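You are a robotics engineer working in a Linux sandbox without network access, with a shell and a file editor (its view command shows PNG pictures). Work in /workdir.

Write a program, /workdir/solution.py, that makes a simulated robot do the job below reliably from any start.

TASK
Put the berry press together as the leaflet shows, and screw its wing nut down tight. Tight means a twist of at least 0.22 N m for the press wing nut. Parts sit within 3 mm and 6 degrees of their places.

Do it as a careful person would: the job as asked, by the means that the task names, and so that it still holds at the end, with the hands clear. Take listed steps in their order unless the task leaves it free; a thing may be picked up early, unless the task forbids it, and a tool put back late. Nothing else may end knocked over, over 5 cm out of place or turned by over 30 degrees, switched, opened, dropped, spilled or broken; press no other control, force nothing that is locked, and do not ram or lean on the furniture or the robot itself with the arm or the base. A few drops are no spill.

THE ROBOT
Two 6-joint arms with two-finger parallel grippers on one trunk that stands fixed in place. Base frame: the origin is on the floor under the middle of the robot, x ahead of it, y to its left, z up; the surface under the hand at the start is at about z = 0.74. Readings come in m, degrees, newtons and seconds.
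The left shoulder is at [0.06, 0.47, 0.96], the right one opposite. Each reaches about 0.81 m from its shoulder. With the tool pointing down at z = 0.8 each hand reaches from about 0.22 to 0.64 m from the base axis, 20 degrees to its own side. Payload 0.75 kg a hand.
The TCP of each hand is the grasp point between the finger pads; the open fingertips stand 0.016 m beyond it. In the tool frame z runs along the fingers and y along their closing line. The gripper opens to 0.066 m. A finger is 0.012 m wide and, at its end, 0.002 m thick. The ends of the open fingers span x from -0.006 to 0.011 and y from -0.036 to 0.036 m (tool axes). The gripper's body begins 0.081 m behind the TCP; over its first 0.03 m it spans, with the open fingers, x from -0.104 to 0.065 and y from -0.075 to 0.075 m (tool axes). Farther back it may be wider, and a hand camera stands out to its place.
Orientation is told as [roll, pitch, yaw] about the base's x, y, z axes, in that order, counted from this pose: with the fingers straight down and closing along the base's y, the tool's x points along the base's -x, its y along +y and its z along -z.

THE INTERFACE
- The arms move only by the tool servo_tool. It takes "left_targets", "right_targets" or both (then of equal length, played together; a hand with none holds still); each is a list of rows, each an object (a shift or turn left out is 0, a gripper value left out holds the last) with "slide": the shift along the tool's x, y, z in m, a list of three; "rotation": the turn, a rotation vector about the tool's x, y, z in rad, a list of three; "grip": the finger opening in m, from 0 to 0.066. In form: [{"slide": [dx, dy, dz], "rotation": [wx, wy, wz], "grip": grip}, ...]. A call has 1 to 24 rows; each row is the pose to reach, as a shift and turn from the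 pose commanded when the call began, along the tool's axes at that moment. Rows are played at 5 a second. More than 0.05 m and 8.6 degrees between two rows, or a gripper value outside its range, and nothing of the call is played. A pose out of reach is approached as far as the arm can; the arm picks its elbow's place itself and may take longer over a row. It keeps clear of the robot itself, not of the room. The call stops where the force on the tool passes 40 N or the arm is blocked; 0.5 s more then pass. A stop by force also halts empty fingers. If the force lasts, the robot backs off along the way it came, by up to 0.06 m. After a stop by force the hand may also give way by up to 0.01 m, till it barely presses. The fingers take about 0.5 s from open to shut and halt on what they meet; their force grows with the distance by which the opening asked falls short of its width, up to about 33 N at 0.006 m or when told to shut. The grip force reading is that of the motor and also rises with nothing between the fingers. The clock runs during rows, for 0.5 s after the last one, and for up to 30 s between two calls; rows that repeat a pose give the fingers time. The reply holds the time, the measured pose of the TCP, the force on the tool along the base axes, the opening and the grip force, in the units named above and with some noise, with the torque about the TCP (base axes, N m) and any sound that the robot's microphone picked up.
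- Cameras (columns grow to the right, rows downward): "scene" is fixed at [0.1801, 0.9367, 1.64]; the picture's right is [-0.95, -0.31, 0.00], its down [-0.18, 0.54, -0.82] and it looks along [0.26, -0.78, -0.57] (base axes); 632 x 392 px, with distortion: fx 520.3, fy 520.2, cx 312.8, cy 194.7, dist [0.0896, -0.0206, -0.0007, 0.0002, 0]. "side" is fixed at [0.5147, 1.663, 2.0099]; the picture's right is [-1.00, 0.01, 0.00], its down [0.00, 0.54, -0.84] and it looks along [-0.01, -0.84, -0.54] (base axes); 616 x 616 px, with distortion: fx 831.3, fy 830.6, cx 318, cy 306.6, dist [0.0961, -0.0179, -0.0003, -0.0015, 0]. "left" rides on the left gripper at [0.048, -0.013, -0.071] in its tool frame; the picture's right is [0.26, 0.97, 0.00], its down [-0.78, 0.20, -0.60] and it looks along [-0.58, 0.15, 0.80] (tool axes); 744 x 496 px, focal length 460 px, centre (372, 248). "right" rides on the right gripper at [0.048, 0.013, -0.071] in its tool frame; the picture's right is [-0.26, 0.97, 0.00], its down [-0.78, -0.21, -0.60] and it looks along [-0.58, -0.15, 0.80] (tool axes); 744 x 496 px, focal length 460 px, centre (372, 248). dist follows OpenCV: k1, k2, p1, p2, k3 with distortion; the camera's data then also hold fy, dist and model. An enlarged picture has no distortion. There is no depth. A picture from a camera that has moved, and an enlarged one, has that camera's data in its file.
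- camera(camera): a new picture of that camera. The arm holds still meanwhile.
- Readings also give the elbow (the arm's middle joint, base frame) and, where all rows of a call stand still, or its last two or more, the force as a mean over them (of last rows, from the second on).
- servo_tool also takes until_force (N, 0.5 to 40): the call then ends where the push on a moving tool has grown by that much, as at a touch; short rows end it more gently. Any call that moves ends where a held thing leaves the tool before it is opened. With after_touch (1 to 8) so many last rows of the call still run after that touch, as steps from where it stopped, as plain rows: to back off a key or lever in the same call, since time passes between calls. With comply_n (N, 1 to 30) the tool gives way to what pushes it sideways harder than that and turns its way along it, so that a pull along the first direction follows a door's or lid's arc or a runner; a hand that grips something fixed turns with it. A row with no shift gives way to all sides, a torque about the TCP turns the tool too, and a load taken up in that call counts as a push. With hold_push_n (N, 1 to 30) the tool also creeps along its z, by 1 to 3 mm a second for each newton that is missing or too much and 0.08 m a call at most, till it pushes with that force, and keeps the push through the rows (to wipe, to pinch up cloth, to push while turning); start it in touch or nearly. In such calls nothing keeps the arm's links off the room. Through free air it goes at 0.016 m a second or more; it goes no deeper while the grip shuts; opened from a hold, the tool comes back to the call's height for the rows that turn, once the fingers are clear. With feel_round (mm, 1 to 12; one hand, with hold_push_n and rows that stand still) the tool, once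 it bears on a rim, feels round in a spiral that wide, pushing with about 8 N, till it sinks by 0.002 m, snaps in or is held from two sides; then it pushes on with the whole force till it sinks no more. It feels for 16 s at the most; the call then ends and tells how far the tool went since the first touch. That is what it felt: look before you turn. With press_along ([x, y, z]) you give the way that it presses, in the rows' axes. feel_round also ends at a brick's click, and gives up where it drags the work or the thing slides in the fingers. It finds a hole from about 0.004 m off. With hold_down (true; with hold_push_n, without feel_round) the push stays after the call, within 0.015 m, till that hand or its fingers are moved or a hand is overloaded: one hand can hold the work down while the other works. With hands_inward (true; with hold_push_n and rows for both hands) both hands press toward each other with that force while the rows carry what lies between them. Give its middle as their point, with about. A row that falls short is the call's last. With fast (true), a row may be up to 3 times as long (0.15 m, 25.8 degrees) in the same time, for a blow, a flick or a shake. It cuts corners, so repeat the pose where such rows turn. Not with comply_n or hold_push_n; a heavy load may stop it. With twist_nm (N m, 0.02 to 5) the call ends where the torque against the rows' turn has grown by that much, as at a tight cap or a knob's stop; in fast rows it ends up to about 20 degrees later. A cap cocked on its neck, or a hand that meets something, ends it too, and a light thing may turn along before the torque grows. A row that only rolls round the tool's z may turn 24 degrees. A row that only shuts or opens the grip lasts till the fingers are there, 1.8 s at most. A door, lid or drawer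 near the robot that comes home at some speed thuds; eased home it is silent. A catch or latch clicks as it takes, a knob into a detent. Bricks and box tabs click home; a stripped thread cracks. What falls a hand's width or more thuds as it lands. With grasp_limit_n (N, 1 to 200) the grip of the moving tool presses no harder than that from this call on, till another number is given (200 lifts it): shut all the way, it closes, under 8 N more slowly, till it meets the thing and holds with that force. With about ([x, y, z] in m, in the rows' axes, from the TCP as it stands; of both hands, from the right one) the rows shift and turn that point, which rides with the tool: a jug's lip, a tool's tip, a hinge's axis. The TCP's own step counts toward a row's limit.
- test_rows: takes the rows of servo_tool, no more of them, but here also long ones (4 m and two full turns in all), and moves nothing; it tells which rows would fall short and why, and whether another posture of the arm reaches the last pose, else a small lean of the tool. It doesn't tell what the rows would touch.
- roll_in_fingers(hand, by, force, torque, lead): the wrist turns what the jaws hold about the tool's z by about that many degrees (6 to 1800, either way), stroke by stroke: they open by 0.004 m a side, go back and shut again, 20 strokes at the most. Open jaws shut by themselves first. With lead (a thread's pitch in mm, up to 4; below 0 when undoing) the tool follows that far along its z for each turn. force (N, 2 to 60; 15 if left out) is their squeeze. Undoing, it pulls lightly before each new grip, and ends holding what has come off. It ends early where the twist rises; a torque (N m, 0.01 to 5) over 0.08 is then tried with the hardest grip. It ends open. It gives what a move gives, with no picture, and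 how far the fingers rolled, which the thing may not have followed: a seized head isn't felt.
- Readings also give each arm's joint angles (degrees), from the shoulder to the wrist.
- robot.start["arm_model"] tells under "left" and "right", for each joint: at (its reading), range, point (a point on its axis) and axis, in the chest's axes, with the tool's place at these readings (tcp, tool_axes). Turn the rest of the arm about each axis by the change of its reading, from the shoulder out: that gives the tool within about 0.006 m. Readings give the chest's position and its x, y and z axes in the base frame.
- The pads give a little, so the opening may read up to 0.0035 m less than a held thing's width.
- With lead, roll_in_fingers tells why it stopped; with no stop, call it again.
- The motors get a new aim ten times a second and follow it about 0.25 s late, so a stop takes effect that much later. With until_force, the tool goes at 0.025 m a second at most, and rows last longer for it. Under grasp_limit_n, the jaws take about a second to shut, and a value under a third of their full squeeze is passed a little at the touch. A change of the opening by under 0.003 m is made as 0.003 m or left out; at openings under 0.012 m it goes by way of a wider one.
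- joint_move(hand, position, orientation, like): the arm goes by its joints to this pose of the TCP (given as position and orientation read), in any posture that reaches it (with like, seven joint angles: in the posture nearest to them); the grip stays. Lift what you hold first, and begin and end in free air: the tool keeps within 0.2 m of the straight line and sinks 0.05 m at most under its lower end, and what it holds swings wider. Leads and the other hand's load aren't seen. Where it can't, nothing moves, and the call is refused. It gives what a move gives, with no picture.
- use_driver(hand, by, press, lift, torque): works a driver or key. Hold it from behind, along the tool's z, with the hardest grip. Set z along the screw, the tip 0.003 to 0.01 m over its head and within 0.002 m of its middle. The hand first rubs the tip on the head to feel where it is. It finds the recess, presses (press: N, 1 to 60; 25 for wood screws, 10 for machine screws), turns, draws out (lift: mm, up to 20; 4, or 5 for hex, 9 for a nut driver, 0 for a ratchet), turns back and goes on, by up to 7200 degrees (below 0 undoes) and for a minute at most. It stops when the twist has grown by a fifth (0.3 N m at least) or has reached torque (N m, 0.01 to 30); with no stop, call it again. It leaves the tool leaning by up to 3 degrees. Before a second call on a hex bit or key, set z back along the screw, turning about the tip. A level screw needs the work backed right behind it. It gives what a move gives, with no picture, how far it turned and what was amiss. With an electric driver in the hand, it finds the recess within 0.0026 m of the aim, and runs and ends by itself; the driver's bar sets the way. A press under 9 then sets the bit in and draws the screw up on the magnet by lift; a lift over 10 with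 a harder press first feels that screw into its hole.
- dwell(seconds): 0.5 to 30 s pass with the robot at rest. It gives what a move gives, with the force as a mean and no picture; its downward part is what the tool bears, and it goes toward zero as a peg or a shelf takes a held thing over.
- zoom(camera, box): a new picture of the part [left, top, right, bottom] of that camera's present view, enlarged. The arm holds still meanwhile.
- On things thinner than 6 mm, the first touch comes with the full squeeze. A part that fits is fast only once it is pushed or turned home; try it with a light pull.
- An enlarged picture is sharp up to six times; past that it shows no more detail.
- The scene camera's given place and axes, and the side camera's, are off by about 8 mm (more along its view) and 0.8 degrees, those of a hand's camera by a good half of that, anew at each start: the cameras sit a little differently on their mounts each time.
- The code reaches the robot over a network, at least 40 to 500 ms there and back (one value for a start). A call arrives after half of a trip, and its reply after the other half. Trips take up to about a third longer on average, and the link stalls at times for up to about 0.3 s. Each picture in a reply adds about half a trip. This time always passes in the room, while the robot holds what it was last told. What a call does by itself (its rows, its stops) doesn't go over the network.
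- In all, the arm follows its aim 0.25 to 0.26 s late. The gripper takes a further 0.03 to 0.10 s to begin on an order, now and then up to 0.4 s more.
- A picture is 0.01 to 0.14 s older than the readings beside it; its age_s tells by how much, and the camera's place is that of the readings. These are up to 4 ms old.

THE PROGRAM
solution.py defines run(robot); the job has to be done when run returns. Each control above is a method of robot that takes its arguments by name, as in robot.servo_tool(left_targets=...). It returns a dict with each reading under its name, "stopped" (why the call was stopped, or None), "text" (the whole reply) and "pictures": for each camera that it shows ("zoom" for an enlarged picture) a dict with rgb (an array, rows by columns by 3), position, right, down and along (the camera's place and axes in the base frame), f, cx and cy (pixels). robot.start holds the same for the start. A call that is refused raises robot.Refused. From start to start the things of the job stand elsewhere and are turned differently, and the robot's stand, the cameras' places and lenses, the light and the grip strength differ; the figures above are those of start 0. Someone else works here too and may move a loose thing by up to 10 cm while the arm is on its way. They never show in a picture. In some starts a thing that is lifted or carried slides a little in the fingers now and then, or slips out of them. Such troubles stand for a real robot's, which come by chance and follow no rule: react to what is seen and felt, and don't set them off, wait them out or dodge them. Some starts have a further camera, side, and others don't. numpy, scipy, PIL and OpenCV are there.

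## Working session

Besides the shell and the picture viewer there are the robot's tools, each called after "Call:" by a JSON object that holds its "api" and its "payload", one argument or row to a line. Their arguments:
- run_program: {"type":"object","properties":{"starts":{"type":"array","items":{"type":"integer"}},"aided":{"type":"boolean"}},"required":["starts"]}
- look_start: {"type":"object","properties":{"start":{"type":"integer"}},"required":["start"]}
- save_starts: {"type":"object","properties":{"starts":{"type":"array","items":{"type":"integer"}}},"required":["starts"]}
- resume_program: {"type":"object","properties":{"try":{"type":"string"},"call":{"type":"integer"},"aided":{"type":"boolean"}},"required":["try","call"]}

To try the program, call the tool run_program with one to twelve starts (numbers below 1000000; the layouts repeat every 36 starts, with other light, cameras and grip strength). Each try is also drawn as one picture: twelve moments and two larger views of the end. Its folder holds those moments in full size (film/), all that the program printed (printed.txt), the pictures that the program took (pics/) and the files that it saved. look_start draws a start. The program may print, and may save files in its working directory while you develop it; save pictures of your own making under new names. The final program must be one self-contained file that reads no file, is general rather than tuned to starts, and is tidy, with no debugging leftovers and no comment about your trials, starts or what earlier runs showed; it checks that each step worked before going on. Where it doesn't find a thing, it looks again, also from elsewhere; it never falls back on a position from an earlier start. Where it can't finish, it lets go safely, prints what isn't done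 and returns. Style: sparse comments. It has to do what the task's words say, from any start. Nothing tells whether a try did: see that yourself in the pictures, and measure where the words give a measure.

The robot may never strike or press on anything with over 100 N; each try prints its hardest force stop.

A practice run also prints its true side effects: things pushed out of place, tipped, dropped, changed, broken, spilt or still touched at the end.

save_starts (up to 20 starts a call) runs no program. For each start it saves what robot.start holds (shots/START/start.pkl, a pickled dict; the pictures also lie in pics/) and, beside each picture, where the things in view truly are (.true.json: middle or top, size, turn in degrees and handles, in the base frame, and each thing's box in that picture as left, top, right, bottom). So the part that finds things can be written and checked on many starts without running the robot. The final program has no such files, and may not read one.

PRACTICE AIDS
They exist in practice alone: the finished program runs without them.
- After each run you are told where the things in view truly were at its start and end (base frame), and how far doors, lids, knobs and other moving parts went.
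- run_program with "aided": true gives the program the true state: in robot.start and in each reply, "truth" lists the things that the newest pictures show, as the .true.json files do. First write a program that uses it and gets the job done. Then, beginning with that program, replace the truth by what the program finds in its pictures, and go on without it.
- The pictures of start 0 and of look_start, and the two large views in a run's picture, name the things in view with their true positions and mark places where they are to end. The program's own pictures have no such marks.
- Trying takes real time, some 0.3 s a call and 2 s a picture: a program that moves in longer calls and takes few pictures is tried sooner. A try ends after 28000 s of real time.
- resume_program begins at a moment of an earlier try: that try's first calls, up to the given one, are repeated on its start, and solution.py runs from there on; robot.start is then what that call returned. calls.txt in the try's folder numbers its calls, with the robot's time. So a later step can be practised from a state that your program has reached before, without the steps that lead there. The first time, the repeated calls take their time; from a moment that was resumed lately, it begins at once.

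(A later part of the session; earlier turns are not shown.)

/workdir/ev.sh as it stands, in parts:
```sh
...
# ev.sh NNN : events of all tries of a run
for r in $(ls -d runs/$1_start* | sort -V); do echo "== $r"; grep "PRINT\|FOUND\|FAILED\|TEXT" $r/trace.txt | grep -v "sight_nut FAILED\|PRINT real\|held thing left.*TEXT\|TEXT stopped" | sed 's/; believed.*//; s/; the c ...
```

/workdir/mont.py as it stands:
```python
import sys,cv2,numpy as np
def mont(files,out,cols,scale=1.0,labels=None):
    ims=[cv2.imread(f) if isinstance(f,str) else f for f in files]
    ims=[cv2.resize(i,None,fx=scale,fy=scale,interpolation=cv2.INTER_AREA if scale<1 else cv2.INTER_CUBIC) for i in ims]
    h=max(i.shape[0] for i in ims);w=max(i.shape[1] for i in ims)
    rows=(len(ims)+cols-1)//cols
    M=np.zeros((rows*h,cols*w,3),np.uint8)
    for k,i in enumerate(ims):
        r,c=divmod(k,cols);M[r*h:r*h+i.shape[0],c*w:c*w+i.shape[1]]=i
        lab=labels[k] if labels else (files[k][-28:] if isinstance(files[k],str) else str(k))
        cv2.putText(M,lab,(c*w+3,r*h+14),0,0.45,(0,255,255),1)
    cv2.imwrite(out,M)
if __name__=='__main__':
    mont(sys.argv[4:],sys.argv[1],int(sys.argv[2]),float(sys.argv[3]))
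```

Call:
{"api": "run_program", "payload": {
  "starts": [23,24,25,26,27,28],
  "aided": true
}}

```text
start 23: the program ran to its end; ended at 1322 s after 549 calls; force stops 0; side effects: none; picture: runs/034_start23/film.png
truly, at the start (base frame, m): press stave middle [0.502, 0.284, 0.803], turned -90.0 degrees; press stave middle [0.502, 0.22, 0.803], turned -90.0 degrees; press stave middle [0.502, 0.156, 0.803], turned -90.0 degrees; press stave middle [0.55, 0.284, 0.803], turned -90.0 degrees; press stave middle [0.55, 0.22, 0.803], turned -90.0 degrees; press stave middle [0.55, 0.156, 0.803], turned -90.0 degrees; press stave middle [0.598, 0.284, 0.803], turned -90.0 degrees; press stave middle [0.598, 0.22, 0.803], turned -90.0 degrees; press stave middle [0.598, 0.156, 0.803], turned -90.0 degrees; drain grid middle [0.678, -0.266, 0.75], turned -89.0 degrees; basket hoop middle [0.413, -0.288, 0.758], turned -97.0 degrees; pressing plate middle [0.403, -0.446, 0.783], turned -116.0 degrees; pressing block middle [0.565, -0.389, 0.756], turned -53.0 degrees; thrust collar middle [0.576, -0.48, 0.745], turned -71.0 degrees; press wing nut middle [0.652, -0.441, 0.758], turned -59.0 degrees
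truly, at the end (base frame, m): press stave middle [0.582, -0.031, 0.835], turned -69.0 degrees; press stave middle [0.558, -0.002, 0.835], turned -30.0 degrees; press stave middle [0.48, 0.2, 0.762], turned -40.0 degrees; press stave middle [0.524, 0.21, 0.76], turned 180.0 degrees; press stave middle [0.355, -0.105, 0.755], turned -90.0 degrees; press stave middle [0.548, 0.088, 0.761], turned 1.0 degrees; press stave middle [0.583, -0.069, 0.835], turned -110.0 degrees; press stave middle [0.598, 0.22, 0.803], turned -90.0 degrees; press stave middle [0.608, 0.156, 0.803], turned -90.0 degrees; drain grid middle [0.53, -0.049, 0.79], turned -65.0 degrees; basket hoop middle [0.413, -0.288, 0.758], turned -97.0 degrees; pressing plate middle [0.403, -0.446, 0.783], turned -116.0 degrees; pressing block middle [0.565, -0.389, 0.756], turned -53.0 degrees; thrust collar middle [0.576, -0.48, 0.745], turned -71.0 degrees; press wing nut middle [0.652, -0.441, 0.758], turned -59.0 degrees
forced drop
no free way for the left arm
the stave is not where it was
the fingers missed the stave
the left arm was stopped: stopped in row 10 (left hand): the held thing left the tool; the commanded pose is now the measured one
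forced drop
no free way for the left arm
no free way for the left arm
cannot make out the stave in the hand
cannot make out the stave in the hand
cannot make out the stave in the hand
cannot make out the stave in the hand
Gave up, as cannot make out the stave in the hand. Not done: the far staves, the near staves, the hoop.
cannot make out the stave in the hand
real 1241 s, robot 1322 s, calls 549

start 24: the program ran to its end; ended at 1668 s after 727 calls; force stops 0; side effects: none; picture: runs/034_start24/film.png
truly, at the start (base frame, m): press stave middle [0.502, 0.284, 0.803], turned -90.0 degrees; press stave middle [0.502, 0.22, 0.803], turned -90.0 degrees; press stave middle [0.502, 0.156, 0.803], turned -90.0 degrees; press stave middle [0.55, 0.284, 0.803], turned -90.0 degrees; press stave middle [0.55, 0.22, 0.803], turned -90.0 degrees; press stave middle [0.55, 0.156, 0.803], turned -90.0 degrees; press stave middle [0.598, 0.284, 0.803], turned -90.0 degrees; press stave middle [0.598, 0.22, 0.803], turned -90.0 degrees; press stave middle [0.598, 0.156, 0.803], turned -90.0 degrees; drain grid middle [0.63, -0.256, 0.75], turned -89.0 degrees; basket hoop middle [0.477, -0.259, 0.758], turned -86.0 degrees; pressing plate middle [0.501, -0.421, 0.783], turned -116.0 degrees; pressing block middle [0.629, -0.389, 0.756], turned -81.0 degrees; thrust collar middle [0.674, -0.459, 0.745], turned -107.0 degrees; press wing nut middle [0.705, -0.353, 0.758], turned -101.0 degrees
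truly, at the end (base frame, m): press stave middle [0.582, -0.031, 0.835], turned -70.0 degrees; press stave middle [0.558, -0.098, 0.835], turned -150.0 degrees; press stave middle [0.474, -0.05, 0.835], turned -90.0 degrees; press stave middle [0.558, -0.002, 0.835], turned 149.0 degrees; press stave middle [0.521, 0.001, 0.835], turned 10.0 degrees; press stave middle [0.52, -0.105, 0.835], turned 170.0 degrees; press stave middle [0.582, -0.069, 0.835], turned -110.0 degrees; press stave middle [0.487, -0.086, 0.835], turned -50.0 degrees; press stave middle [0.541, 0.057, 0.79], turned -98.0 degrees; drain grid middle [0.529, -0.05, 0.79], turned -147.0 degrees; basket hoop middle [0.477, -0.259, 0.758], turned -86.0 degrees; pressing plate middle [0.537, -0.474, 0.783], turned -117.0 degrees; pressing block middle [0.629, -0.389, 0.756], turned -81.0 degrees; thrust collar middle [0.674, -0.459, 0.745], turned -107.0 degrees; press wing nut middle [0.705, -0.353, 0.758], turned -101.0 degrees
the right arm was stopped: stopped in row 12 (right hand): the held thing left the tool; the commanded pose is now the measured one
forced drop
the stave is not where it was
forced drop
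the stave is out of reach
Gave up, as no stave is within reach. Not done: the near staves, the hoop.
real 1460 s, robot 1668 s, calls 727

start 25: the program ran to its end; ended at 2297 s after 964 calls; force stops 0; side effects: none; picture: runs/034_start25/film.png
truly, at the start (base frame, m): press stave middle [0.502, 0.284, 0.803], turned -90.0 degrees; press stave middle [0.502, 0.22, 0.803], turned -90.0 degrees; press stave middle [0.502, 0.156, 0.803], turned -90.0 degrees; press stave middle [0.55, 0.284, 0.803], turned -90.0 degrees; press stave middle [0.55, 0.22, 0.803], turned -90.0 degrees; press stave middle [0.55, 0.156, 0.803], turned -90.0 degrees; press stave middle [0.598, 0.284, 0.803], turned -90.0 degrees; press stave middle [0.598, 0.22, 0.803], turned -90.0 degrees; press stave middle [0.598, 0.156, 0.803], turned -90.0 degrees; drain grid middle [0.65, -0.251, 0.75], turned -86.0 degrees; basket hoop middle [0.481, -0.255, 0.758], turned -106.0 degrees; pressing plate middle [0.43, -0.438, 0.783], turned -103.0 degrees; pressing block middle [0.685, -0.348, 0.756], turned -86.0 degrees; thrust collar middle [0.53, -0.447, 0.745], turned -52.0 degrees; press wing nut middle [0.601, -0.442, 0.758], turned -118.0 degrees
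truly, at the end (base frame, m): 
forced drop
forced drop
forced drop
forced drop
DONE xyz [  70.9 -392.2    0.3] yaw 61.7 tilt 0.2 TRUE [  71. -392.   18.] yaw -118.0 tilt 0; believed [  71.  -392.1   17.8]
real 2074 s, robot 2297 s, calls 964

start 26: the program ran to its end; ended at 1940 s after 830 calls; force stops 0; side effects: none; picture: runs/034_start26/film.png
truly, at the start (base frame, m): press stave middle [0.502, 0.284, 0.803], turned -90.0 degrees; press stave middle [0.502, 0.22, 0.803], turned -90.0 degrees; press stave middle [0.502, 0.156, 0.803], turned -90.0 degrees; press stave middle [0.55, 0.284, 0.803], turned -90.0 degrees; press stave middle [0.55, 0.22, 0.803], turned -90.0 degrees; press stave middle [0.55, 0.156, 0.803], turned -90.0 degrees; press stave middle [0.598, 0.284, 0.803], turned -90.0 degrees; press stave middle [0.598, 0.22, 0.803], turned -90.0 degrees; press stave middle [0.598, 0.156, 0.803], turned -90.0 degrees; drain grid middle [0.618, -0.26, 0.75], turned -93.0 degrees; basket hoop middle [0.466, -0.286, 0.758], turned -92.0 degrees; pressing plate middle [0.378, -0.443, 0.783], turned -94.0 degrees; pressing block middle [0.621, -0.347, 0.756], turned -92.0 degrees; thrust collar middle [0.532, -0.402, 0.745], turned -73.0 degrees; press wing nut middle [0.671, -0.43, 0.758], turned -99.0 degrees
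truly, at the end (base frame, m): press stave middle [0.583, -0.031, 0.835], turned -70.0 degrees; press stave middle [0.558, -0.099, 0.835], turned 31.0 degrees; press stave middle [0.474, -0.05, 0.835], turned -90.0 degrees; press stave middle [0.558, -0.001, 0.835], turned -30.0 degrees; press stave middle [0.52, 0.005, 0.835], turned 10.0 degrees; press stave middle [0.52, -0.105, 0.835], turned 170.0 degrees; press stave middle [0.582, -0.069, 0.835], turned 70.0 degrees; press stave middle [0.487, -0.086, 0.835], turned -50.0 degrees; press stave middle [0.487, -0.014, 0.835], turned -130.0 degrees; drain grid middle [0.53, -0.05, 0.79], turned 8.0 degrees; basket hoop middle [0.53, -0.051, 0.893], turned -90.0 degrees; pressing plate middle [0.378, -0.443, 0.783], turned -94.0 degrees; pressing block middle [0.621, -0.347, 0.756], turned -92.0 degrees; thrust collar middle [0.532, -0.402, 0.745], turned -73.0 degrees; press wing nut middle [0.671, -0.43, 0.758], turned -99.0 degrees
forced drop
forced drop
forced drop
forced drop
DONE xyz [ 140.2 -379.6    0.6] yaw 81.2 tilt 0.1 TRUE [ 141. -380.   18.] yaw -99.0 tilt 0; believed [ 140.2 -379.6   18. ]
real 1723 s, robot 1940 s, calls 830

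start 27: the program ran to its end; ended at 2539 s after 1071 calls; force stops 0; side effects: none; picture: runs/034_start27/film.png
truly, at the start (base frame, m): press stave middle [0.502, 0.284, 0.803], turned -90.0 degrees; press stave middle [0.502, 0.22, 0.803], turned -90.0 degrees; press stave middle [0.502, 0.156, 0.803], turned -90.0 degrees; press stave middle [0.55, 0.284, 0.803], turned -90.0 degrees; press stave middle [0.55, 0.22, 0.803], turned -90.0 degrees; press stave middle [0.55, 0.156, 0.803], turned -90.0 degrees; press stave middle [0.598, 0.284, 0.803], turned -90.0 degrees; press stave middle [0.598, 0.22, 0.803], turned -90.0 degrees; press stave middle [0.598, 0.156, 0.803], turned -90.0 degrees; drain grid middle [0.683, -0.226, 0.75], turned -124.0 degrees; basket hoop middle [0.437, -0.27, 0.758], turned -82.0 degrees; pressing plate middle [0.469, -0.443, 0.783], turned -56.0 degrees; pressing block middle [0.633, -0.367, 0.756], turned -64.0 degrees; thrust collar middle [0.691, -0.449, 0.745], turned -105.0 degrees; press wing nut middle [0.701, -0.358, 0.758], turned -86.0 degrees
truly, at the end (base frame, m): press stave middle [0.582, -0.031, 0.835], turned -69.0 degrees; press stave middle [0.558, -0.098, 0.835], turned -150.0 degrees; press stave middle [0.474, -0.05, 0.835], turned -90.0 degrees; press stave middle [0.558, -0.001, 0.835], turned -30.0 degrees; press stave middle [0.52, -0.105, 0.835], turned 171.0 degrees; press stave middle [0.582, -0.069, 0.835], turned -110.0 degrees; press stave middle [0.52, 0.005, 0.835], turned -170.0 degrees; press stave middle [0.488, -0.086, 0.835], turned -50.0 degrees; press stave middle [0.487, -0.014, 0.835], turned -130.0 degrees; drain grid middle [0.531, -0.05,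 0.79], turned -113.0 degrees; basket hoop middle [0.531, -0.05, 0.893], turned 90.0 degrees; pressing plate middle [0.469, -0.443, 0.783], turned -56.0 degrees; pressing block middle [0.633, -0.367, 0.756], turned -64.0 degrees; thrust collar middle [0.691, -0.449, 0.745], turned -105.0 degrees; press wing nut middle [0.701, -0.358, 0.758], turned -86.0 degrees
the stave does not sit in its place
forced drop
the stave is not where it was
forced drop
the stave is not where it was
forced drop
the stave is not where it was
forced drop
forced drop
DONE xyz [ 170.5 -307.9   -0.4] yaw 93.6 tilt 0.1 TRUE [ 171. -308.   18.] yaw -86.0 tilt 0; believed [ 170.5 -307.9   17.1]
real 2269 s, robot 2539 s, calls 1071

start 28: the program ran to its end; ended at 1716 s after 814 calls; force stops 0; side effects: none; picture: runs/034_start28/film.png
truly, at the start (base frame, m): press stave middle [0.502, 0.284, 0.803], turned -90.0 degrees; press stave middle [0.502, 0.22, 0.803], turned -90.0 degrees; press stave middle [0.502, 0.156, 0.803], turned -90.0 degrees; press stave middle [0.55, 0.284, 0.803], turned -90.0 degrees; press stave middle [0.55, 0.22, 0.803], turned -90.0 degrees; press stave middle [0.55, 0.156, 0.803], turned -90.0 degrees; press stave middle [0.598, 0.284, 0.803], turned -90.0 degrees; press stave middle [0.598, 0.22, 0.803], turned -90.0 degrees; press stave middle [0.598, 0.156, 0.803], turned -90.0 degrees; drain grid middle [0.698, -0.244, 0.75], turned -89.0 degrees; basket hoop middle [0.437, -0.281, 0.758], turned -101.0 degrees; pressing plate middle [0.514, -0.428, 0.783], turned -92.0 degrees; pressing block middle [0.591, -0.305, 0.756], turned -85.0 degrees; thrust collar middle [0.66, -0.429, 0.745], turned -85.0 degrees; press wing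 nut middle [0.72, -0.392, 0.758], turned -85.0 degrees
truly, at the end (base frame, m): press stave middle [0.582, -0.031, 0.835], turned -69.0 degrees; press stave middle [0.558, -0.098, 0.835], turned 30.0 degrees; press stave middle [0.475, -0.05, 0.835], turned -90.0 degrees; press stave middle [0.558, -0.001, 0.835], turned -30.0 degrees; press stave middle [0.52, 0.005, 0.835], turned 10.0 degrees; press stave middle [0.521, -0.105, 0.835], turned -10.0 degrees; press stave middle [0.583, -0.069, 0.835], turned -109.0 degrees; press stave middle [0.487, -0.085, 0.835], turned -50.0 degrees; press stave middle [0.488, -0.014, 0.835], turned -130.0 degrees; drain grid middle [0.53, -0.049, 0.79], turned -79.0 degrees; basket hoop middle [0.532, -0.049, 0.893], turned 90.0 degrees; pressing plate middle [0.514, -0.428, 0.783], turned -92.0 degrees; pressing block middle [0.591, -0.305, 0.756], turned -85.0 degrees; thrust collar middle [0.66, -0.429, 0.745], turned -85.0 degrees; press wing nut middle [0.72, -0.392, 0.758], turned -85.0 degrees
forced drop
forced drop
forced drop
DONE xyz [ 189.6 -341.1    0. ] yaw 94.8 tilt 0.0 TRUE [ 190. -342.   18.] yaw -85.0 tilt 0; believed [ 189.6 -341.1   17.5]
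real 1609 s, robot 1716 s, calls 814
```

```bash
cd /workdir; for s in 23 24 25 26 27 28; do echo == $s; grep "PRINT\|TRACK\|LEAN [^0]\|FAILED\|plan.*via" runs/034_start$s/trace.txt | grep -v "PRINT forced\|real \|via \[ *0.3[0-9] *-*0.[0-9]* *\] yaw .* 1\.[0-9]s" | sed 's/; believed.*//; s/; the commanded.*//' | cut -c1-175; done
```

```text
== 23
[159 332s] PRINT FORCED DROP stave foot [549. 298. 120.]
[184 404s] TRACK#40 stave True 4 views xyz [-26.5 271.1   7.5] yaw 90.3 tilt 12.3 ERR -0.2 0.8 -1.8 yaw 0.3 tilt 12.3/12 6.5s
[184 404s] plan stave left tilt 45 via [0.35 0.27] yaw 150 3.9s
[196 444s] PRINT no free way for the left arm
[264 574s] plan stave left tilt 20 via [0.35 0.02] yaw 105 0.6s
[347 713s] see#63 check_place FAILED >   1.0s
[349 713s] see#64 check_place FAILED >   1.9s
[349 713s] PRINT the stave is not where it was
[370 782s] TRACK#69 stave True 4 views xyz [-31.6 292.6   8.6] yaw 16.0 tilt 88.3 ERR -24.3 -21.4 -9.8 yaw 16.0 tilt 88.3/90 70.3s
[370 782s] plan stave left tilt -50 via [0.35 0.27] yaw 0 4.3s
[384 844s] PRINT the fingers missed the stave
[413 937s] TRACK#78 stave True 5 views xyz [-26.2 206.7   8.2] yaw 89.6 tilt 12.5 ERR -0.0 0.6 -1.1 yaw -0.4 tilt 12.5/12 8.9s
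[413 937s] plan stave left tilt 45 via [0.35 0.27] yaw 150 4.3s
[428 977s] PRINT the left arm was stopped: stopped in row 10 (left hand): the held thing left the tool
[458 1071s] TRACK#87 stave True 5 views xyz [ 19.9 104.9  13.9] yaw -92.4 tilt 75.5 ERR 0.2 0.2 -0.3 yaw -1.4 tilt 75.5/104 49.0s
[458 1071s] plan stave left tilt 65 via [0.35 0.02] yaw 90 0.6s
[476 1140s] PRINT FORCED DROP stave foot [538.  78.  34.]
[483 1155s] PRINT no free way for the left arm
[488 1175s] PRINT no free way for the left arm
[502 1221s] see#91 watch FAILED > left(1.2 0.5 -0.6 | -0.0 -0.0 0.0) right(0.8 0.0 -0.3 | 0.1 0.1 -0.0) EV [-86, -84, -84, -86, -97, -77, -80, -80, -89, -92, -78, -77] pick No
[502 1221s] PRINT cannot make out the stave in the hand
[512 1238s] see#92 watch FAILED > left(1.3 0.1 -0.7 | -0.1 -0.0 0.0) right(0.8 -0.0 -0.4 | 0.1 0.1 0.0) EV [-49, -49, -47, -53, -44, -47, -42, -44, -40, -42, -42, -40] pick No
[512 1238s] PRINT cannot make out the stave in the hand
[522 1256s] see#93 watch FAILED > left(1.1 0.1 -0.4 | -0.1 -0.0 0.0) right(0.6 0.1 -0.5 | 0.1 0.0 0.0) EV [-85, -85, -79, -88, -105, -81, -74, -85, -87, -84, -83, -80] pick No
[522 1256s] PRINT cannot make out the stave in the hand
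[532 1273s] see#94 watch FAILED > left(1.2 0.4 -0.6 | 0.1 0.0 0.1) right(0.5 -0.2 0.1 | 0.1 0.1 0.0) EV [-50, -53, -49, -51, -53, -47, -45, -41, -44, -47, -48, -41] pick None 
[532 1273s] PRINT cannot make out the stave in the hand
[532 1273s] PRINT Gave up, as cannot make out the stave in the hand. Not done: the far staves, the near staves, the hoop.
[538 1287s] see#95 watch FAILED > left(1.0 0.3 -0.4 | -0.0 -0.0 0.1) right(1.1 -0.0 -0.5 | 0.1 0.1 -0.0) EV [-82, -83, -80, -84, -69, -82, -64, -63, -72, -66, -68, -66] pick N
[538 1287s] PRINT cannot make out the stave in the hand
== 24
[57 181s] PRINT the right arm was stopped: stopped in row 12 (right hand): the held thing left the tool
[79 243s] TRACK#27 drain grid True 4 views xyz [  90.8 -211.1    1.2] yaw 50.0 tilt 0.3 ERR -0.2 -1.2 1.2 yaw 0.0 tilt 0.3/0 1.7s
[200 469s] PRINT FORCED DROP stave foot [548. 286.  80.]
[225 546s] TRACK#47 stave True 4 views xyz [ -3.2 437.1   3.1] yaw 6.1 tilt 76.3 ERR 0.5 -0.0 -0.9 yaw 0.1 tilt 76.3/104 41.3s
[225 546s] plan stave left tilt -50 via [0.35 0.26] yaw 0 4.0s
[543 1208s] see#93 check_place FAILED >   0.7s
[545 1208s] see#94 check_place FAILED >   1.5s
[545 1208s] PRINT the stave is not where it was
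[572 1312s] TRACK#100 stave True 5 views xyz [-26.7 206.8  10.1] yaw 90.2 tilt 14.1 ERR -0.1 0.7 -0.6 yaw -1.8 tilt 14.1/14 7.0s
[680 1512s] plan stave left tilt 45 via [0.35 0.01] yaw 75 0.8s
[691 1536s] PRINT FORCED DROP stave foot [536. 105.  73.]
[725 1657s] TRACK#126 stave True 5 views xyz [-9.8 56.  40.5] yaw 10.4 tilt 5.4 ERR 0.0 -0.2 0.2 yaw 0.4 tilt 5.4/5 7.2s
[725 1657s] PRINT the stave is out of reach
[725 1657s] PRINT Gave up, as no stave is within reach. Not done: the near staves, the hoop.
== 25
[248 527s] PRINT FORCED DROP stave foot [446. -30.  93.]
[280 644s] TRACK#52 stave False 5 views xyz [ -83.8 -102.6    8. ] yaw 176.2 tilt 83.6 ERR -114.2 -97.0 -80.9 yaw 26.2 tilt 83.6/0 52.0s
[291 706s] see#56 still FAILED >   0.1s
[299 741s] TRACK#58 stave False 5 views xyz [-150.2  -57.1    0.6] yaw 165.1 tilt 78.1 ERR -20.6 -183.4 7.0 yaw -45.9 tilt 78.1/90 90.8s
[320 846s] TRACK#64 stave True 5 views xyz [-160.2  227.4    4.4] yaw 31.3 tilt 90.1 ERR 0.5 0.5 -0.7 yaw 0.3 tilt 90.1/90 56.7s
[320 846s] plan stave left tilt -45 via [0.38 0.25] yaw 150 3.7s
[323 886s] see#65 check_place FAILED >   0.7s
[327 892s] see#67 check_place FAILED >   0.6s
[356 949s] plan stave left tilt 10 via [0.38 0.  ] yaw 105 0.6s
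[429 1086s] plan stave left tilt 15 via [0.38 0.  ] yaw 105 0.8s
[437 1108s] see#85 check_place FAILED >   0.5s
[475 1178s] PRINT FORCED DROP stave foot [381. -15.  68.]
[507 1291s] TRACK#97 stave True 5 views xyz [-195.8  170.8    4.6] yaw 14.6 tilt 90.0 ERR -0.6 0.7 -0.3 yaw -0.4 tilt 90.0/90 51.2s
[507 1291s] plan stave right tilt -45 via [ 0.38 -0.15] yaw 30 3.6s
[780 1846s] PRINT FORCED DROP stave foot [627. 159.  44.]
[807 1935s] TRACK#145 stave True 4 views xyz [ 68.3 205.8   7.1] yaw -90.0 tilt 0.1 ERR 0.2 -0.1 -0.9 yaw 0.0 tilt 0.1/0 1.7s
[892 2109s] PRINT FORCED DROP basket hoop foot [ 507. -249.   36.]
[917 2182s] TRACK#165 basket hoop True 4 views xyz [ -47.1 -205.2    0.3] yaw -106.5 tilt 0.1 ERR 1.9 -0.2 0.1 yaw -0.5 tilt 0.1/0 2.1s
[958 2268s] PRINT DONE xyz [  70.9 -392.2    0.3] yaw 61.7 tilt 0.2 TRUE [  71. -392.   18.] yaw -118.0 tilt 0
== 26
[164 385s] PRINT FORCED DROP stave foot [562. 299. 137.]
[187 456s] TRACK#39 stave True 4 views xyz [ 27.9 324.2  21.1] yaw 88.4 tilt 13.9 ERR 0.8 -0.0 -1.5 yaw -0.6 tilt 13.9/14 8.4s
[226 541s] plan stave left tilt 20 via [0.36 0.02] yaw 105 0.6s
[272 642s] PRINT FORCED DROP stave foot [471. -41. 133.]
[304 755s] TRACK#59 stave True 5 views xyz [-240.4  -19.     4.6] yaw 73.1 tilt 90.1 ERR -0.7 0.2 -0.4 yaw 0.1 tilt 90.1/90 95.1s
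[304 755s] plan stave right tilt 75 via [ 0.36 -0.13] yaw 30 7.5s
[371 930s] plan stave left tilt 15 via [0.36 0.02] yaw 105 0.9s
[382 958s] PRINT FORCED DROP stave foot [508. 244.  44.]
[404 1027s] TRACK#78 stave True 4 views xyz [-26.1 269.7   7.9] yaw -90.5 tilt 12.4 ERR 0.1 -0.1 -1.4 yaw -0.5 tilt 12.4/12 2.2s
[761 1756s] PRINT FORCED DROP basket hoop foot [ 464. -251.   90.]
[774 1789s] see#135 still FAILED >   0.1s
[782 1822s] TRACK#138 basket hoop True 4 views xyz [ -78.2 -225.3    0.2] yaw 80.8 tilt 0.0 ERR -0.2 -0.3 -0.0 yaw 23.8 tilt 0.0/0 1.8s
[825 1914s] PRINT DONE xyz [ 140.2 -379.6    0.6] yaw 81.2 tilt 0.1 TRUE [ 141. -380.   18.] yaw -99.0 tilt 0
== 27
[110 261s] see#27 check_place FAILED >   0.5s
[192 393s] PRINT the stave does not sit in its place
[216 455s] PRINT FORCED DROP stave foot [586. 306. 151.]
[238 510s] see#46 still FAILED >   0.1s
[241 524s] TRACK#47 stave True 4 views xyz [ 19.9 206.8   8.2] yaw 88.5 tilt 6.5 ERR -0.3 0.6 -1.1 yaw -0.5 tilt 6.5/6 7.8s
[241 524s] plan stave left tilt 25 via [ 0.38 -0.04] yaw 105 0.7s
[316 674s] see#59 check_place FAILED >   0.7s
[318 674s] see#60 check_place FAILED >   1.3s
[318 674s] PRINT the stave is not where it was
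[339 748s] TRACK#65 stave True 4 views xyz [-26.4 270.1   8.2] yaw 89.8 tilt 12.3 ERR -0.1 -0.0 -1.0 yaw -0.2 tilt 12.3/12 2.3s
[339 748s] plan stave left tilt 15 via [0.38 0.01] yaw 105 2.0s
[353 782s] PRINT FORCED DROP stave foot [476. 196.  94.]
[385 883s] TRACK#74 stave True 5 views xyz [-145.8   97.4    3.9] yaw 154.9 tilt 90.0 ERR -0.0 0.5 -1.0 yaw 1.9 tilt 90.0/90 57.1s
[385 883s] plan stave right tilt -60 via [ 0.38 -0.14] yaw 0 4.3s
[472 1076s] see#86 check_place FAILED >   1.1s
[474 1076s] see#87 check_place FAILED >   1.2s
[474 1076s] PRINT the stave is not where it was
[495 1151s] TRACK#92 stave True 4 views xyz [ -6.5 267.7  24.2] yaw 155.2 tilt 90.2 ERR 0.8 -0.0 -1.0 yaw -0.8 tilt 90.2/90 42.5s
[495 1151s] plan stave left tilt -50 via [0.38 0.26] yaw 0 7.8s
[507 1211s] PRINT FORCED DROP stave foot [539. 207. 114.]
[531 1278s] TRACK#100 stave True 4 views xyz [-114.5  342.2    5. ] yaw 35.6 tilt 86.8 ERR 0.6 -0.3 -0.9 yaw 3.6 tilt 86.8/87 49.7s
[531 1278s] plan stave left tilt 50 via [0.38 0.16] yaw 0 6.5s
[694 1626s] see#124 check_place FAILED >   0.5s
[696 1626s] see#125 check_place FAILED >   1.2s
[696 1626s] PRINT the stave is not where it was
[718 1704s] TRACK#130 stave True 4 views xyz [ 21.6 281.4  34.2] yaw 86.1 tilt 89.8 ERR -0.1 0.6 -0.6 yaw -21.9 tilt 89.8/90 39.2s
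[718 1704s] plan stave left tilt 40 via [0.38 0.01] yaw 75 0.9s
[765 1828s] PRINT FORCED DROP stave foot [373.   2.  79.]
[800 1946s] TRACK#144 stave True 5 views xyz [-230.7  -85.2    4.2] yaw 154.8 tilt 89.9 ERR -0.5 0.2 -0.7 yaw 0.8 tilt 89.9/90 47.8s
[800 1946s] plan stave left tilt -45 via [0.38 0.26] yaw 150 4.0s
[838 2051s] plan stave left tilt 10 via [0.38 0.01] yaw 90 0.7s
[908 2169s] plan stave left tilt 45 via [0.38 0.01] yaw 75 0.9s
[997 2348s] PRINT FORCED DROP basket hoop foot [ 463. -262.  165.]
[1022 2421s] TRACK#180 basket hoop True 4 views xyz [ -92.8 -224.3    0.7] yaw 97.1 tilt 0.0 ERR -0.8 -0.2 0.5 yaw 0.1 tilt 0.0/0 2.4s
[1065 2511s] PRINT DONE xyz [ 170.5 -307.9   -0.4] yaw 93.6 tilt 0.1 TRUE [ 171. -308.   18.] yaw -86.0 tilt 0
== 28
[183 368s] plan stave left tilt 20 via [0.35 0.  ] yaw 105 0.7s
[260 511s] plan stave left tilt 15 via [0.35 0.  ] yaw 105 0.9s
[310 602s] PRINT FORCED DROP stave foot [386. -27.  71.]
[342 700s] TRACK#62 stave True 5 views xyz [-134.9   -7.1   14.9] yaw 91.3 tilt 89.9 ERR -0.4 -0.1 -0.1 yaw -89.7 tilt 89.9/90 77.9s
[551 1111s] PRINT FORCED DROP stave foot [334. -26. 145.]
[579 1191s] TRACK#100 stave True 5 views xyz [-182.2   19.5    3.7] yaw 29.8 tilt 89.9 ERR -0.1 0.2 -1.3 yaw -1.2 tilt 89.9/90 58.2s
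[579 1191s] plan stave right tilt -50 via [ 0.35 -0.15] yaw 0 3.9s
[655 1359s] plan stave left tilt 45 via [0.35 0.  ] yaw 75 0.8s
[740 1519s] PRINT FORCED DROP basket hoop foot [ 417. -199.  195.]
[768 1603s] TRACK#132 basket hoop True 5 views xyz [-108.  -167.4    6.5] yaw 165.8 tilt 5.1 ERR -0.3 0.0 -0.8 yaw 0.8 tilt 5.1/5 9.6s
[809 1693s] PRINT DONE xyz [ 189.6 -341.1    0. ] yaw 94.8 tilt 0.0 TRUE [ 190. -342.   18.] yaw -85.0 tilt 0
```

```bash
cd /workdir && sed -n '/^\[159 /,/^\[264 /p' runs/034_start23/trace.txt | sed -E 's/ [a-z]{2}\/(base|rack):[0-9.]+\([0-9]+\)//g; s/ (left|right|scene|side)\([^)]*\)//g' | grep -v "still" | cut -c1-190; echo ...; sed -n '/^\[347 /,/^\[502 /p' runs/034_start23/trace.txt | sed -E 's/ [a-z]{2}\/(base|rack):[0-9.]+\([0-9]+\)//g; s/ (left|right|scene|side)\([^)]*\)//g' | grep -v "still" | cut -c1-190
```

```text
[159 332s] PRINT FORCED DROP stave foot [549. 298. 120.]
[160 333s] TEXT heard: thud
[161 335s] PRINT forced drop
[163 337s] grip left 22 -> 22.1 0.0 q [ -8.  44.  58. -38.  77.  93.]
[184 404s] TRACK#40 stave True 4 views xyz [-26.5 271.1   7.5] yaw 90.3 tilt 12.3 ERR -0.2 0.8 -1.8 yaw 0.3 tilt 12.3/12 6.5s
[184 404s] FOUND stave xyz [-26.5 271.1   7.5] yaw 90.3 tilt 12.3 TRUE [-38. 270.  63.] yaw -90.0 tilt 12; believed [-38.2 270.8  61.2]
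[184 404s] plan stave left tilt 45 via [0.35 0.27] yaw 150 3.9s
[187 426s] see#41 check_place le/stave:0.91(118) > stave(-0.4 -3.5 -0.4 | -0.6 0.3 -1.9)  0.1s
[189 429s] see#42 check_place le/stave:0.99(120) > stave(0.8 -0.1 0.3 | 1.0 -0.2 0.7)  0.1s
[191 431s] see#43 check_place le/stave:0.92(128) > stave(-0.7 0.5 -0.1 | 0.7 0.5 -0.1)  0.1s
[194 436s] grip left 0 -> 28.6 32.4 q [ -48.   38.  111.  116.   41. -147.]
[196 444s] PRINT no free way for the left arm
[211 486s] see#44 watch le/stave:0.78(98) ri/stave:1.00(179) si/stave:0.83(104) > stave(0.2 -1.3 1.2 | -2.1 -0.1 -0.6) EV [189, 83, 74, 163, 164, 171, 133] pick 0 ERR -0.3 0.5 -0.6 yaw -1.8 
[215 489s] see#45 watch le/stave:0.86(98) ri/stave:0.99(179) si/stave:0.79(107) > stave(0.0 0.1 0.0 | -0.0 -0.0 -0.3) EV [193, 98, 97, 92, 190, 182, 128] pick 0 ERR 0.4 0.7 -0.2 yaw -1.6 til
[221 497s]    lower to 0: (-1.3 1.3 1.9 | 0.9 -0.0 0.0) F [-5.9 -0.6 10.9] w 28.6 load 0.4
[223 500s] grip left 42 -> 41.8 0.0 q [-13.  39. 101. -46.  69. 137.]
[224 503s] plan stave left tilt 40 direct 0.1s
[227 510s] see#46 check_place le/stave:0.94(171) > stave(-1.5 -0.7 0.1 | -0.1 -0.1 0.3)  0.2s
[230 519s] see#47 check_place le/stave:0.96(93) > stave(0.3 -1.0 0.1 | 0.0 0.0 1.1)  0.1s
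[232 522s] see#48 check_place le/stave:0.99(105) > stave(-0.7 -0.0 0.1 | 0.0 -0.0 0.3)  0.0s
[235 526s] grip left 0 -> 8.8 31.3 q [-36.  52.  68.   0. 100. 174.]
[245 552s] see#49 watch le/stave:0.92(81) ri/stave:0.97(121) sc/stave:0.97(49) > stave(1.8 -0.2 0.7 | -0.1 -0.2 0.0) EV [139, 100, 100, 101, 139, 124, 122] pick 0 ERR 0.5 0.5 -0.2 yaw 0.3 ti
[249 557s] see#50 watch le/stave:0.74(82) ri/stave:0.97(124) sc/stave:0.97(50) > stave(0.5 -0.0 -0.1 | 0.0 -0.1 -0.1) EV [128, 86, 87, 93, 124, 127, 109] pick 0 ERR -0.0 0.1 0.2 yaw 0.0 tilt
[258 569s]    lower to 0: (-1.1 0.3 0.3 | -1.3 0.1 179.8) F [ 10.3 -12.5   3.4] w 8.8 load 0.3
[260 571s] grip left 22 -> 21.8 0.1 q [-48.  62.  40.  19.  42. -25.]
[264 574s] see#51 sits le/stave:0.86(95) ri/stave:0.98(118) sc/stave:0.80(39) > stave(0.3 -0.2 -0.2 | 0.0 0.0 -0.5)  0.4s
...
[347 713s] see#63 check_place FAILED >   1.0s
[349 713s] see#64 check_place FAILED >   1.9s
[349 713s] PRINT the stave is not where it was
[370 782s] TRACK#69 stave True 4 views xyz [-31.6 292.6   8.6] yaw 16.0 tilt 88.3 ERR -24.3 -21.4 -9.8 yaw 16.0 tilt 88.3/90 70.3s
[370 782s] FOUND stave xyz [-31.6 292.6   8.6] yaw 16.0 tilt 88.3 TRUE [ -8. 259.  20.] yaw -180.0 tilt 90; believed [-32.3 237.6  10.2]
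[370 782s] plan stave left tilt -50 via [0.35 0.27] yaw 0 4.3s
[373 821s] see#70 check_place le/stave:0.61(65) > stave(1.2 -0.6 3.4 | 2.2 0.0 0.6)  0.4s
[376 827s] see#71 check_place le/stave:0.93(60) > stave(0.5 -0.2 1.2 | 0.1 -0.3 0.1)  0.2s
[378 830s] see#72 check_place le/stave:0.79(76) > stave(0.1 0.0 -0.4 | -1.3 -0.1 -0.8)  0.2s
[384 844s] grip left 0 -> 35.7 32.1 q [-21.  49.  94. -80.  29. 148.]
[384 844s] PRINT the fingers missed the stave
[386 846s] grip left 42 -> 41.1 0.0 q [-21.  49.  95. -81.  29. 149.]
[413 937s] TRACK#78 stave True 5 views xyz [-26.2 206.7   8.2] yaw 89.6 tilt 12.5 ERR -0.0 0.6 -1.1 yaw -0.4 tilt 12.5/12 8.9s
[413 937s] FOUND stave xyz [-26.2 206.7   8.2] yaw 89.6 tilt 12.5 TRUE [-38. 206.  63.] yaw -90.0 tilt 12; believed [-38.  206.6  61.9]
[413 937s] plan stave left tilt 45 via [0.35 0.27] yaw 150 4.3s
[417 961s] see#79 check_place le/stave:0.94(121) > stave(0.4 -1.8 -0.7 | -0.0 0.1 -1.0)  0.2s
[419 964s] see#80 check_place le/stave:0.89(126) > stave(0.8 0.8 0.1 | 1.2 -0.3 -2.0)  0.1s
[421 966s] see#81 check_place le/stave:0.92(124) > stave(-0.1 0.5 0.2 | 0.7 -0.0 -1.5)  0.1s
[427 974s] grip left 0 -> 28.9 31.9 q [ -53.   43.  101.  107.   40. -137.]
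[428 977s] STOPPED servo_tool stopped in row 10 (left hand): the held thing left the tool; the commanded pose is now the measured one
[428 977s] TEXT stopped in row 10 (left hand): the held thing left the tool; the commanded pose is now the measured one
[428 977s] PRINT the left arm was stopped: stopped in row 10 (left hand): the held thing left the tool; the commanded pose is now the measured one
[430 979s] grip left 42 -> 41.8 0.2 q [ -52.   37.  100.  100.   39. -128.]
[458 1071s] TRACK#87 stave True 5 views xyz [ 19.9 104.9  13.9] yaw -92.4 tilt 75.5 ERR 0.2 0.2 -0.3 yaw -1.4 tilt 75.5/104 49.0s
[458 1071s] FOUND stave xyz [ 19.9 104.9  13.9] yaw -92.4 tilt 75.5 TRUE [ 21. 158.  28.] yaw 89.0 tilt 104; believed [ 21.2 158.2  27.7]
[458 1071s] plan stave left tilt 65 via [0.35 0.02] yaw 90 0.6s
[463 1117s] see#88 check_place le/stave:0.92(153) > stave(0.8 -0.4 -2.2 | 0.4 0.6 -0.7)  0.2s
[467 1125s] see#89 check_place le/stave:0.56(63) > stave(0.5 -1.5 1.3 | 1.4 0.4 3.4)  0.2s
[469 1128s] see#90 check_place le/stave:0.54(52) > stave(-0.6 0.5 -0.3 | -1.1 -1.2 -0.9)  0.1s
[475 1138s] grip left 0 -> 8.8 31.8 q [ -32.   70.   35.   -5.   72. -118.]
[476 1140s] PRINT FORCED DROP stave foot [538.  78.  34.]
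[478 1143s] PRINT forced drop
[483 1155s] PRINT no free way for the left arm
[488 1175s] PRINT no free way for the left arm
[502 1221s] see#91 watch FAILED > EV [-86, -84, -84, -86, -97, -77, -80, -80, -89, -92, -78, -77] pick None ERR -0.2 40.1 -67.0 yaw -0.2 tilt 0.1/146 6.5s
```

```bash
cd /workdir && ls runs/034_start23/v069* runs/034_start23/v087* && python3 mont.py tmp/m.png 3 0.6 runs/034_start23/v069_t[1-3].jpg runs/034_start23/v087_t[2-4].jpg
```

```text
runs/034_start23/v069_t0.jpg
runs/034_start23/v069_t1.jpg
runs/034_start23/v069_t2.jpg
runs/034_start23/v069_t3.jpg
runs/034_start23/v087_t0.jpg
runs/034_start23/v087_t1.jpg
runs/034_start23/v087_t2.jpg
runs/034_start23/v087_t3.jpg
runs/034_start23/v087_t4.jpg
```

View /workdir/tmp/m.png

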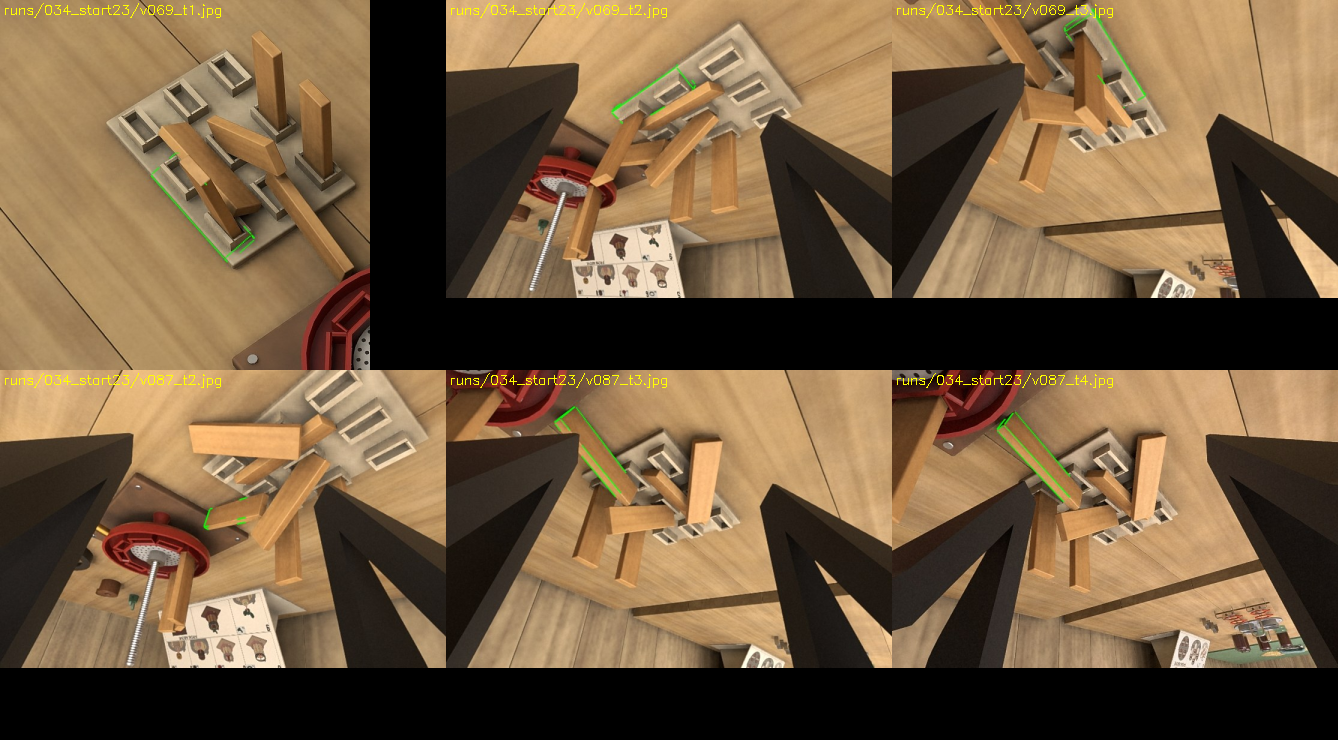

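```bash
cd /workdir && sed -n '/^\[17[0-9] /,/^\[205 /p' runs/034_start27/trace.txt | cut -c1-260 | head -24; grep -n "def distance" -A14 src/a_core.py
```

```text
[171 365s] see#36 watch le/stave:0.86(82) ri/base:0.83(548) ri/rack:0.89(93) ri/stave:0.93(95) si/base:0.89(788) si/rack:0.94(31) si/stave:0.89(102) > left(1.0 -0.6 -0.4 | 0.1 0.0 0.1) right(0.0 -0.4 -0.3 | -0.0 -0.1 -0.1) side(-0.0 -0.1 -0.0 | -0.0 0.0 -0.0) 
[175 370s] see#37 watch le/base:0.47(15) le/stave:0.68(81) ri/base:0.82(517) ri/rack:0.91(69) ri/stave:0.73(119) si/base:0.89(848) si/rack:0.96(10) si/stave:0.94(87) > left(0.8 -0.8 -1.0 | 0.2 0.0 0.1) right(0.1 -0.6 -0.2 | 0.0 -0.1 -0.0) side(-0.1 0.1 0.1 | 0
[186 388s]    lower to 0: (-2.2 -0.5 -0.1 | -0.6 -0.4 -179.5) F [ 6.7 -5.3  4.8] w 8.7 load 0.4
[188 390s] grip left 22 -> 21.7 0.2 q [-47.  59.  45.  18.  37. -26.]
[192 393s] see#38 sits le/base:0.50(24) le/stave:0.59(80) ri/base:0.80(474) ri/rack:0.88(64) ri/stave:0.90(161) si/base:0.88(856) si/rack:1.00(2) si/stave:0.48(110) > left(0.6 0.2 -0.7 | -0.1 -0.0 0.1) right(0.1 0.1 -0.2 | -0.0 -0.0 -0.0) side(-0.1 0.1 -0.0 | 
[192 393s] SITS False stave xyz [27.5 48.3 39.7] yaw -35.0 tilt 0.1 TRUE [28. 49. 95.] yaw -30.0 tilt 0; believed [27.6 48.3 94.7]
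[192 393s] PRINT the stave does not sit in its place
[203 423s] see#39 sits si/base:0.89(1227) si/rack:0.83(121) si/stave:0.87(114) > side(-0.1 -0.0 0.1 | -0.0 -0.0 -0.0) stave(-0.3 0.5 -0.1 | 0.1 -0.0 0.7)  0.8s
[203 423s] SITS True stave xyz [28.  49.1 39.9] yaw -29.3 tilt 0.1 TRUE [28. 49. 95.] yaw -30.0 tilt 0; believed [27.9 49.  94.9]
[203 423s] FOUND stave xyz [28.  49.1 39.9] yaw -29.3 tilt 0.1 TRUE [28. 49. 95.] yaw -30.0 tilt 0; believed [27.9 49.  94.9]
[203 423s] SNAP 03 call 203
[203 423s] plan stave left tilt 20 via [0.38 0.01] yaw 105 1.9s
[207 437s] see#40 check_place le/base:0.77(352) le/rack:0.59(256) le/stave:0.92(135) > left(-0.1 -0.2 0.2 | -0.2 -0.0 0.1) stave(0.5 0.2 0.2 | -0.1 0.0 -0.5)  0.2s
[209 440s] see#41 check_place le/base:0.88(142) le/rack:0.67(108) le/stave:0.74(98) > left(-0.3 0.3 0.1 | 0.1 0.0 -0.1) stave(0.2 0.5 -0.1 | 0.0 -0.0 0.8)  0.2s
[211 443s] see#42 check_place le/base:0.88(101) le/rack:0.78(93) le/stave:0.83(121) > left(-0.1 -0.2 0.0 | -0.0 -0.0 0.0) stave(0.0 -0.2 0.2 | -0.1 -0.0 0.1)  0.2s
[214 448s] grip left 0 -> 8.7 32.9 q [-12.  57.  49. -21.  69.  86.]
[216 455s] PRINT FORCED DROP stave foot [586. 306. 151.]
[217 456s] TEXT heard: thud
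[218 457s] PRINT forced drop
[220 460s] grip left 22 -> 22.0 0.1 q [-12.  44.  44. -20.  86.  80.]
[229 479s] see#43 still sc/base:0.99(48) sc/rack:0.66(293) > scene(0.0 0.0 -0.1 | -0.0 -0.0 0.0)  0.0s
[229 479s] see#44 still si/base:1.00(13) si/rack:0.68(396) > side(0.0 0.0 0.1 | 0.0 0.0 0.0)  0.0s
[232 487s] see#45 still le/base:0.75(62) le/rack:0.61(253) > left(-0.4 0.4 0.7 | 0.0 -0.2 -0.1)  0.1s
[238 510s] see#46 still FAILED >   0.1s
213:    def distance(self, P):
214-        """A lower bound on the signed distance of each point from the shape."""
215-        d = np.full(len(P), np.inf)
216-        if len(self.hulls):
217-            planes = self.hulls.reshape(-1, 4).astype(np.float32)
218-            beyond = planes[:, :3] @ P.T.astype(np.float32) - planes[:, 3:]
219-            d = beyond.reshape(-1, 6, len(P)).max(1).min(0)
220-        r = np.hypot(P[:, 0], P[:, 1])
221-        for inner, outer, low, high in self.tubes:
222-            dr = np.maximum(inner - r, r - outer) if inner else r - outer
223-            dz = np.maximum(low - P[:, 2], P[:, 2] - high)
224-            outside = np.hypot(np.maximum(dr, 0), np.maximum(dz, 0))
225-            d = np.minimum(d, outside + np.minimum(np.maximum(dr, dz), 0))
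226-        return d
227-
```

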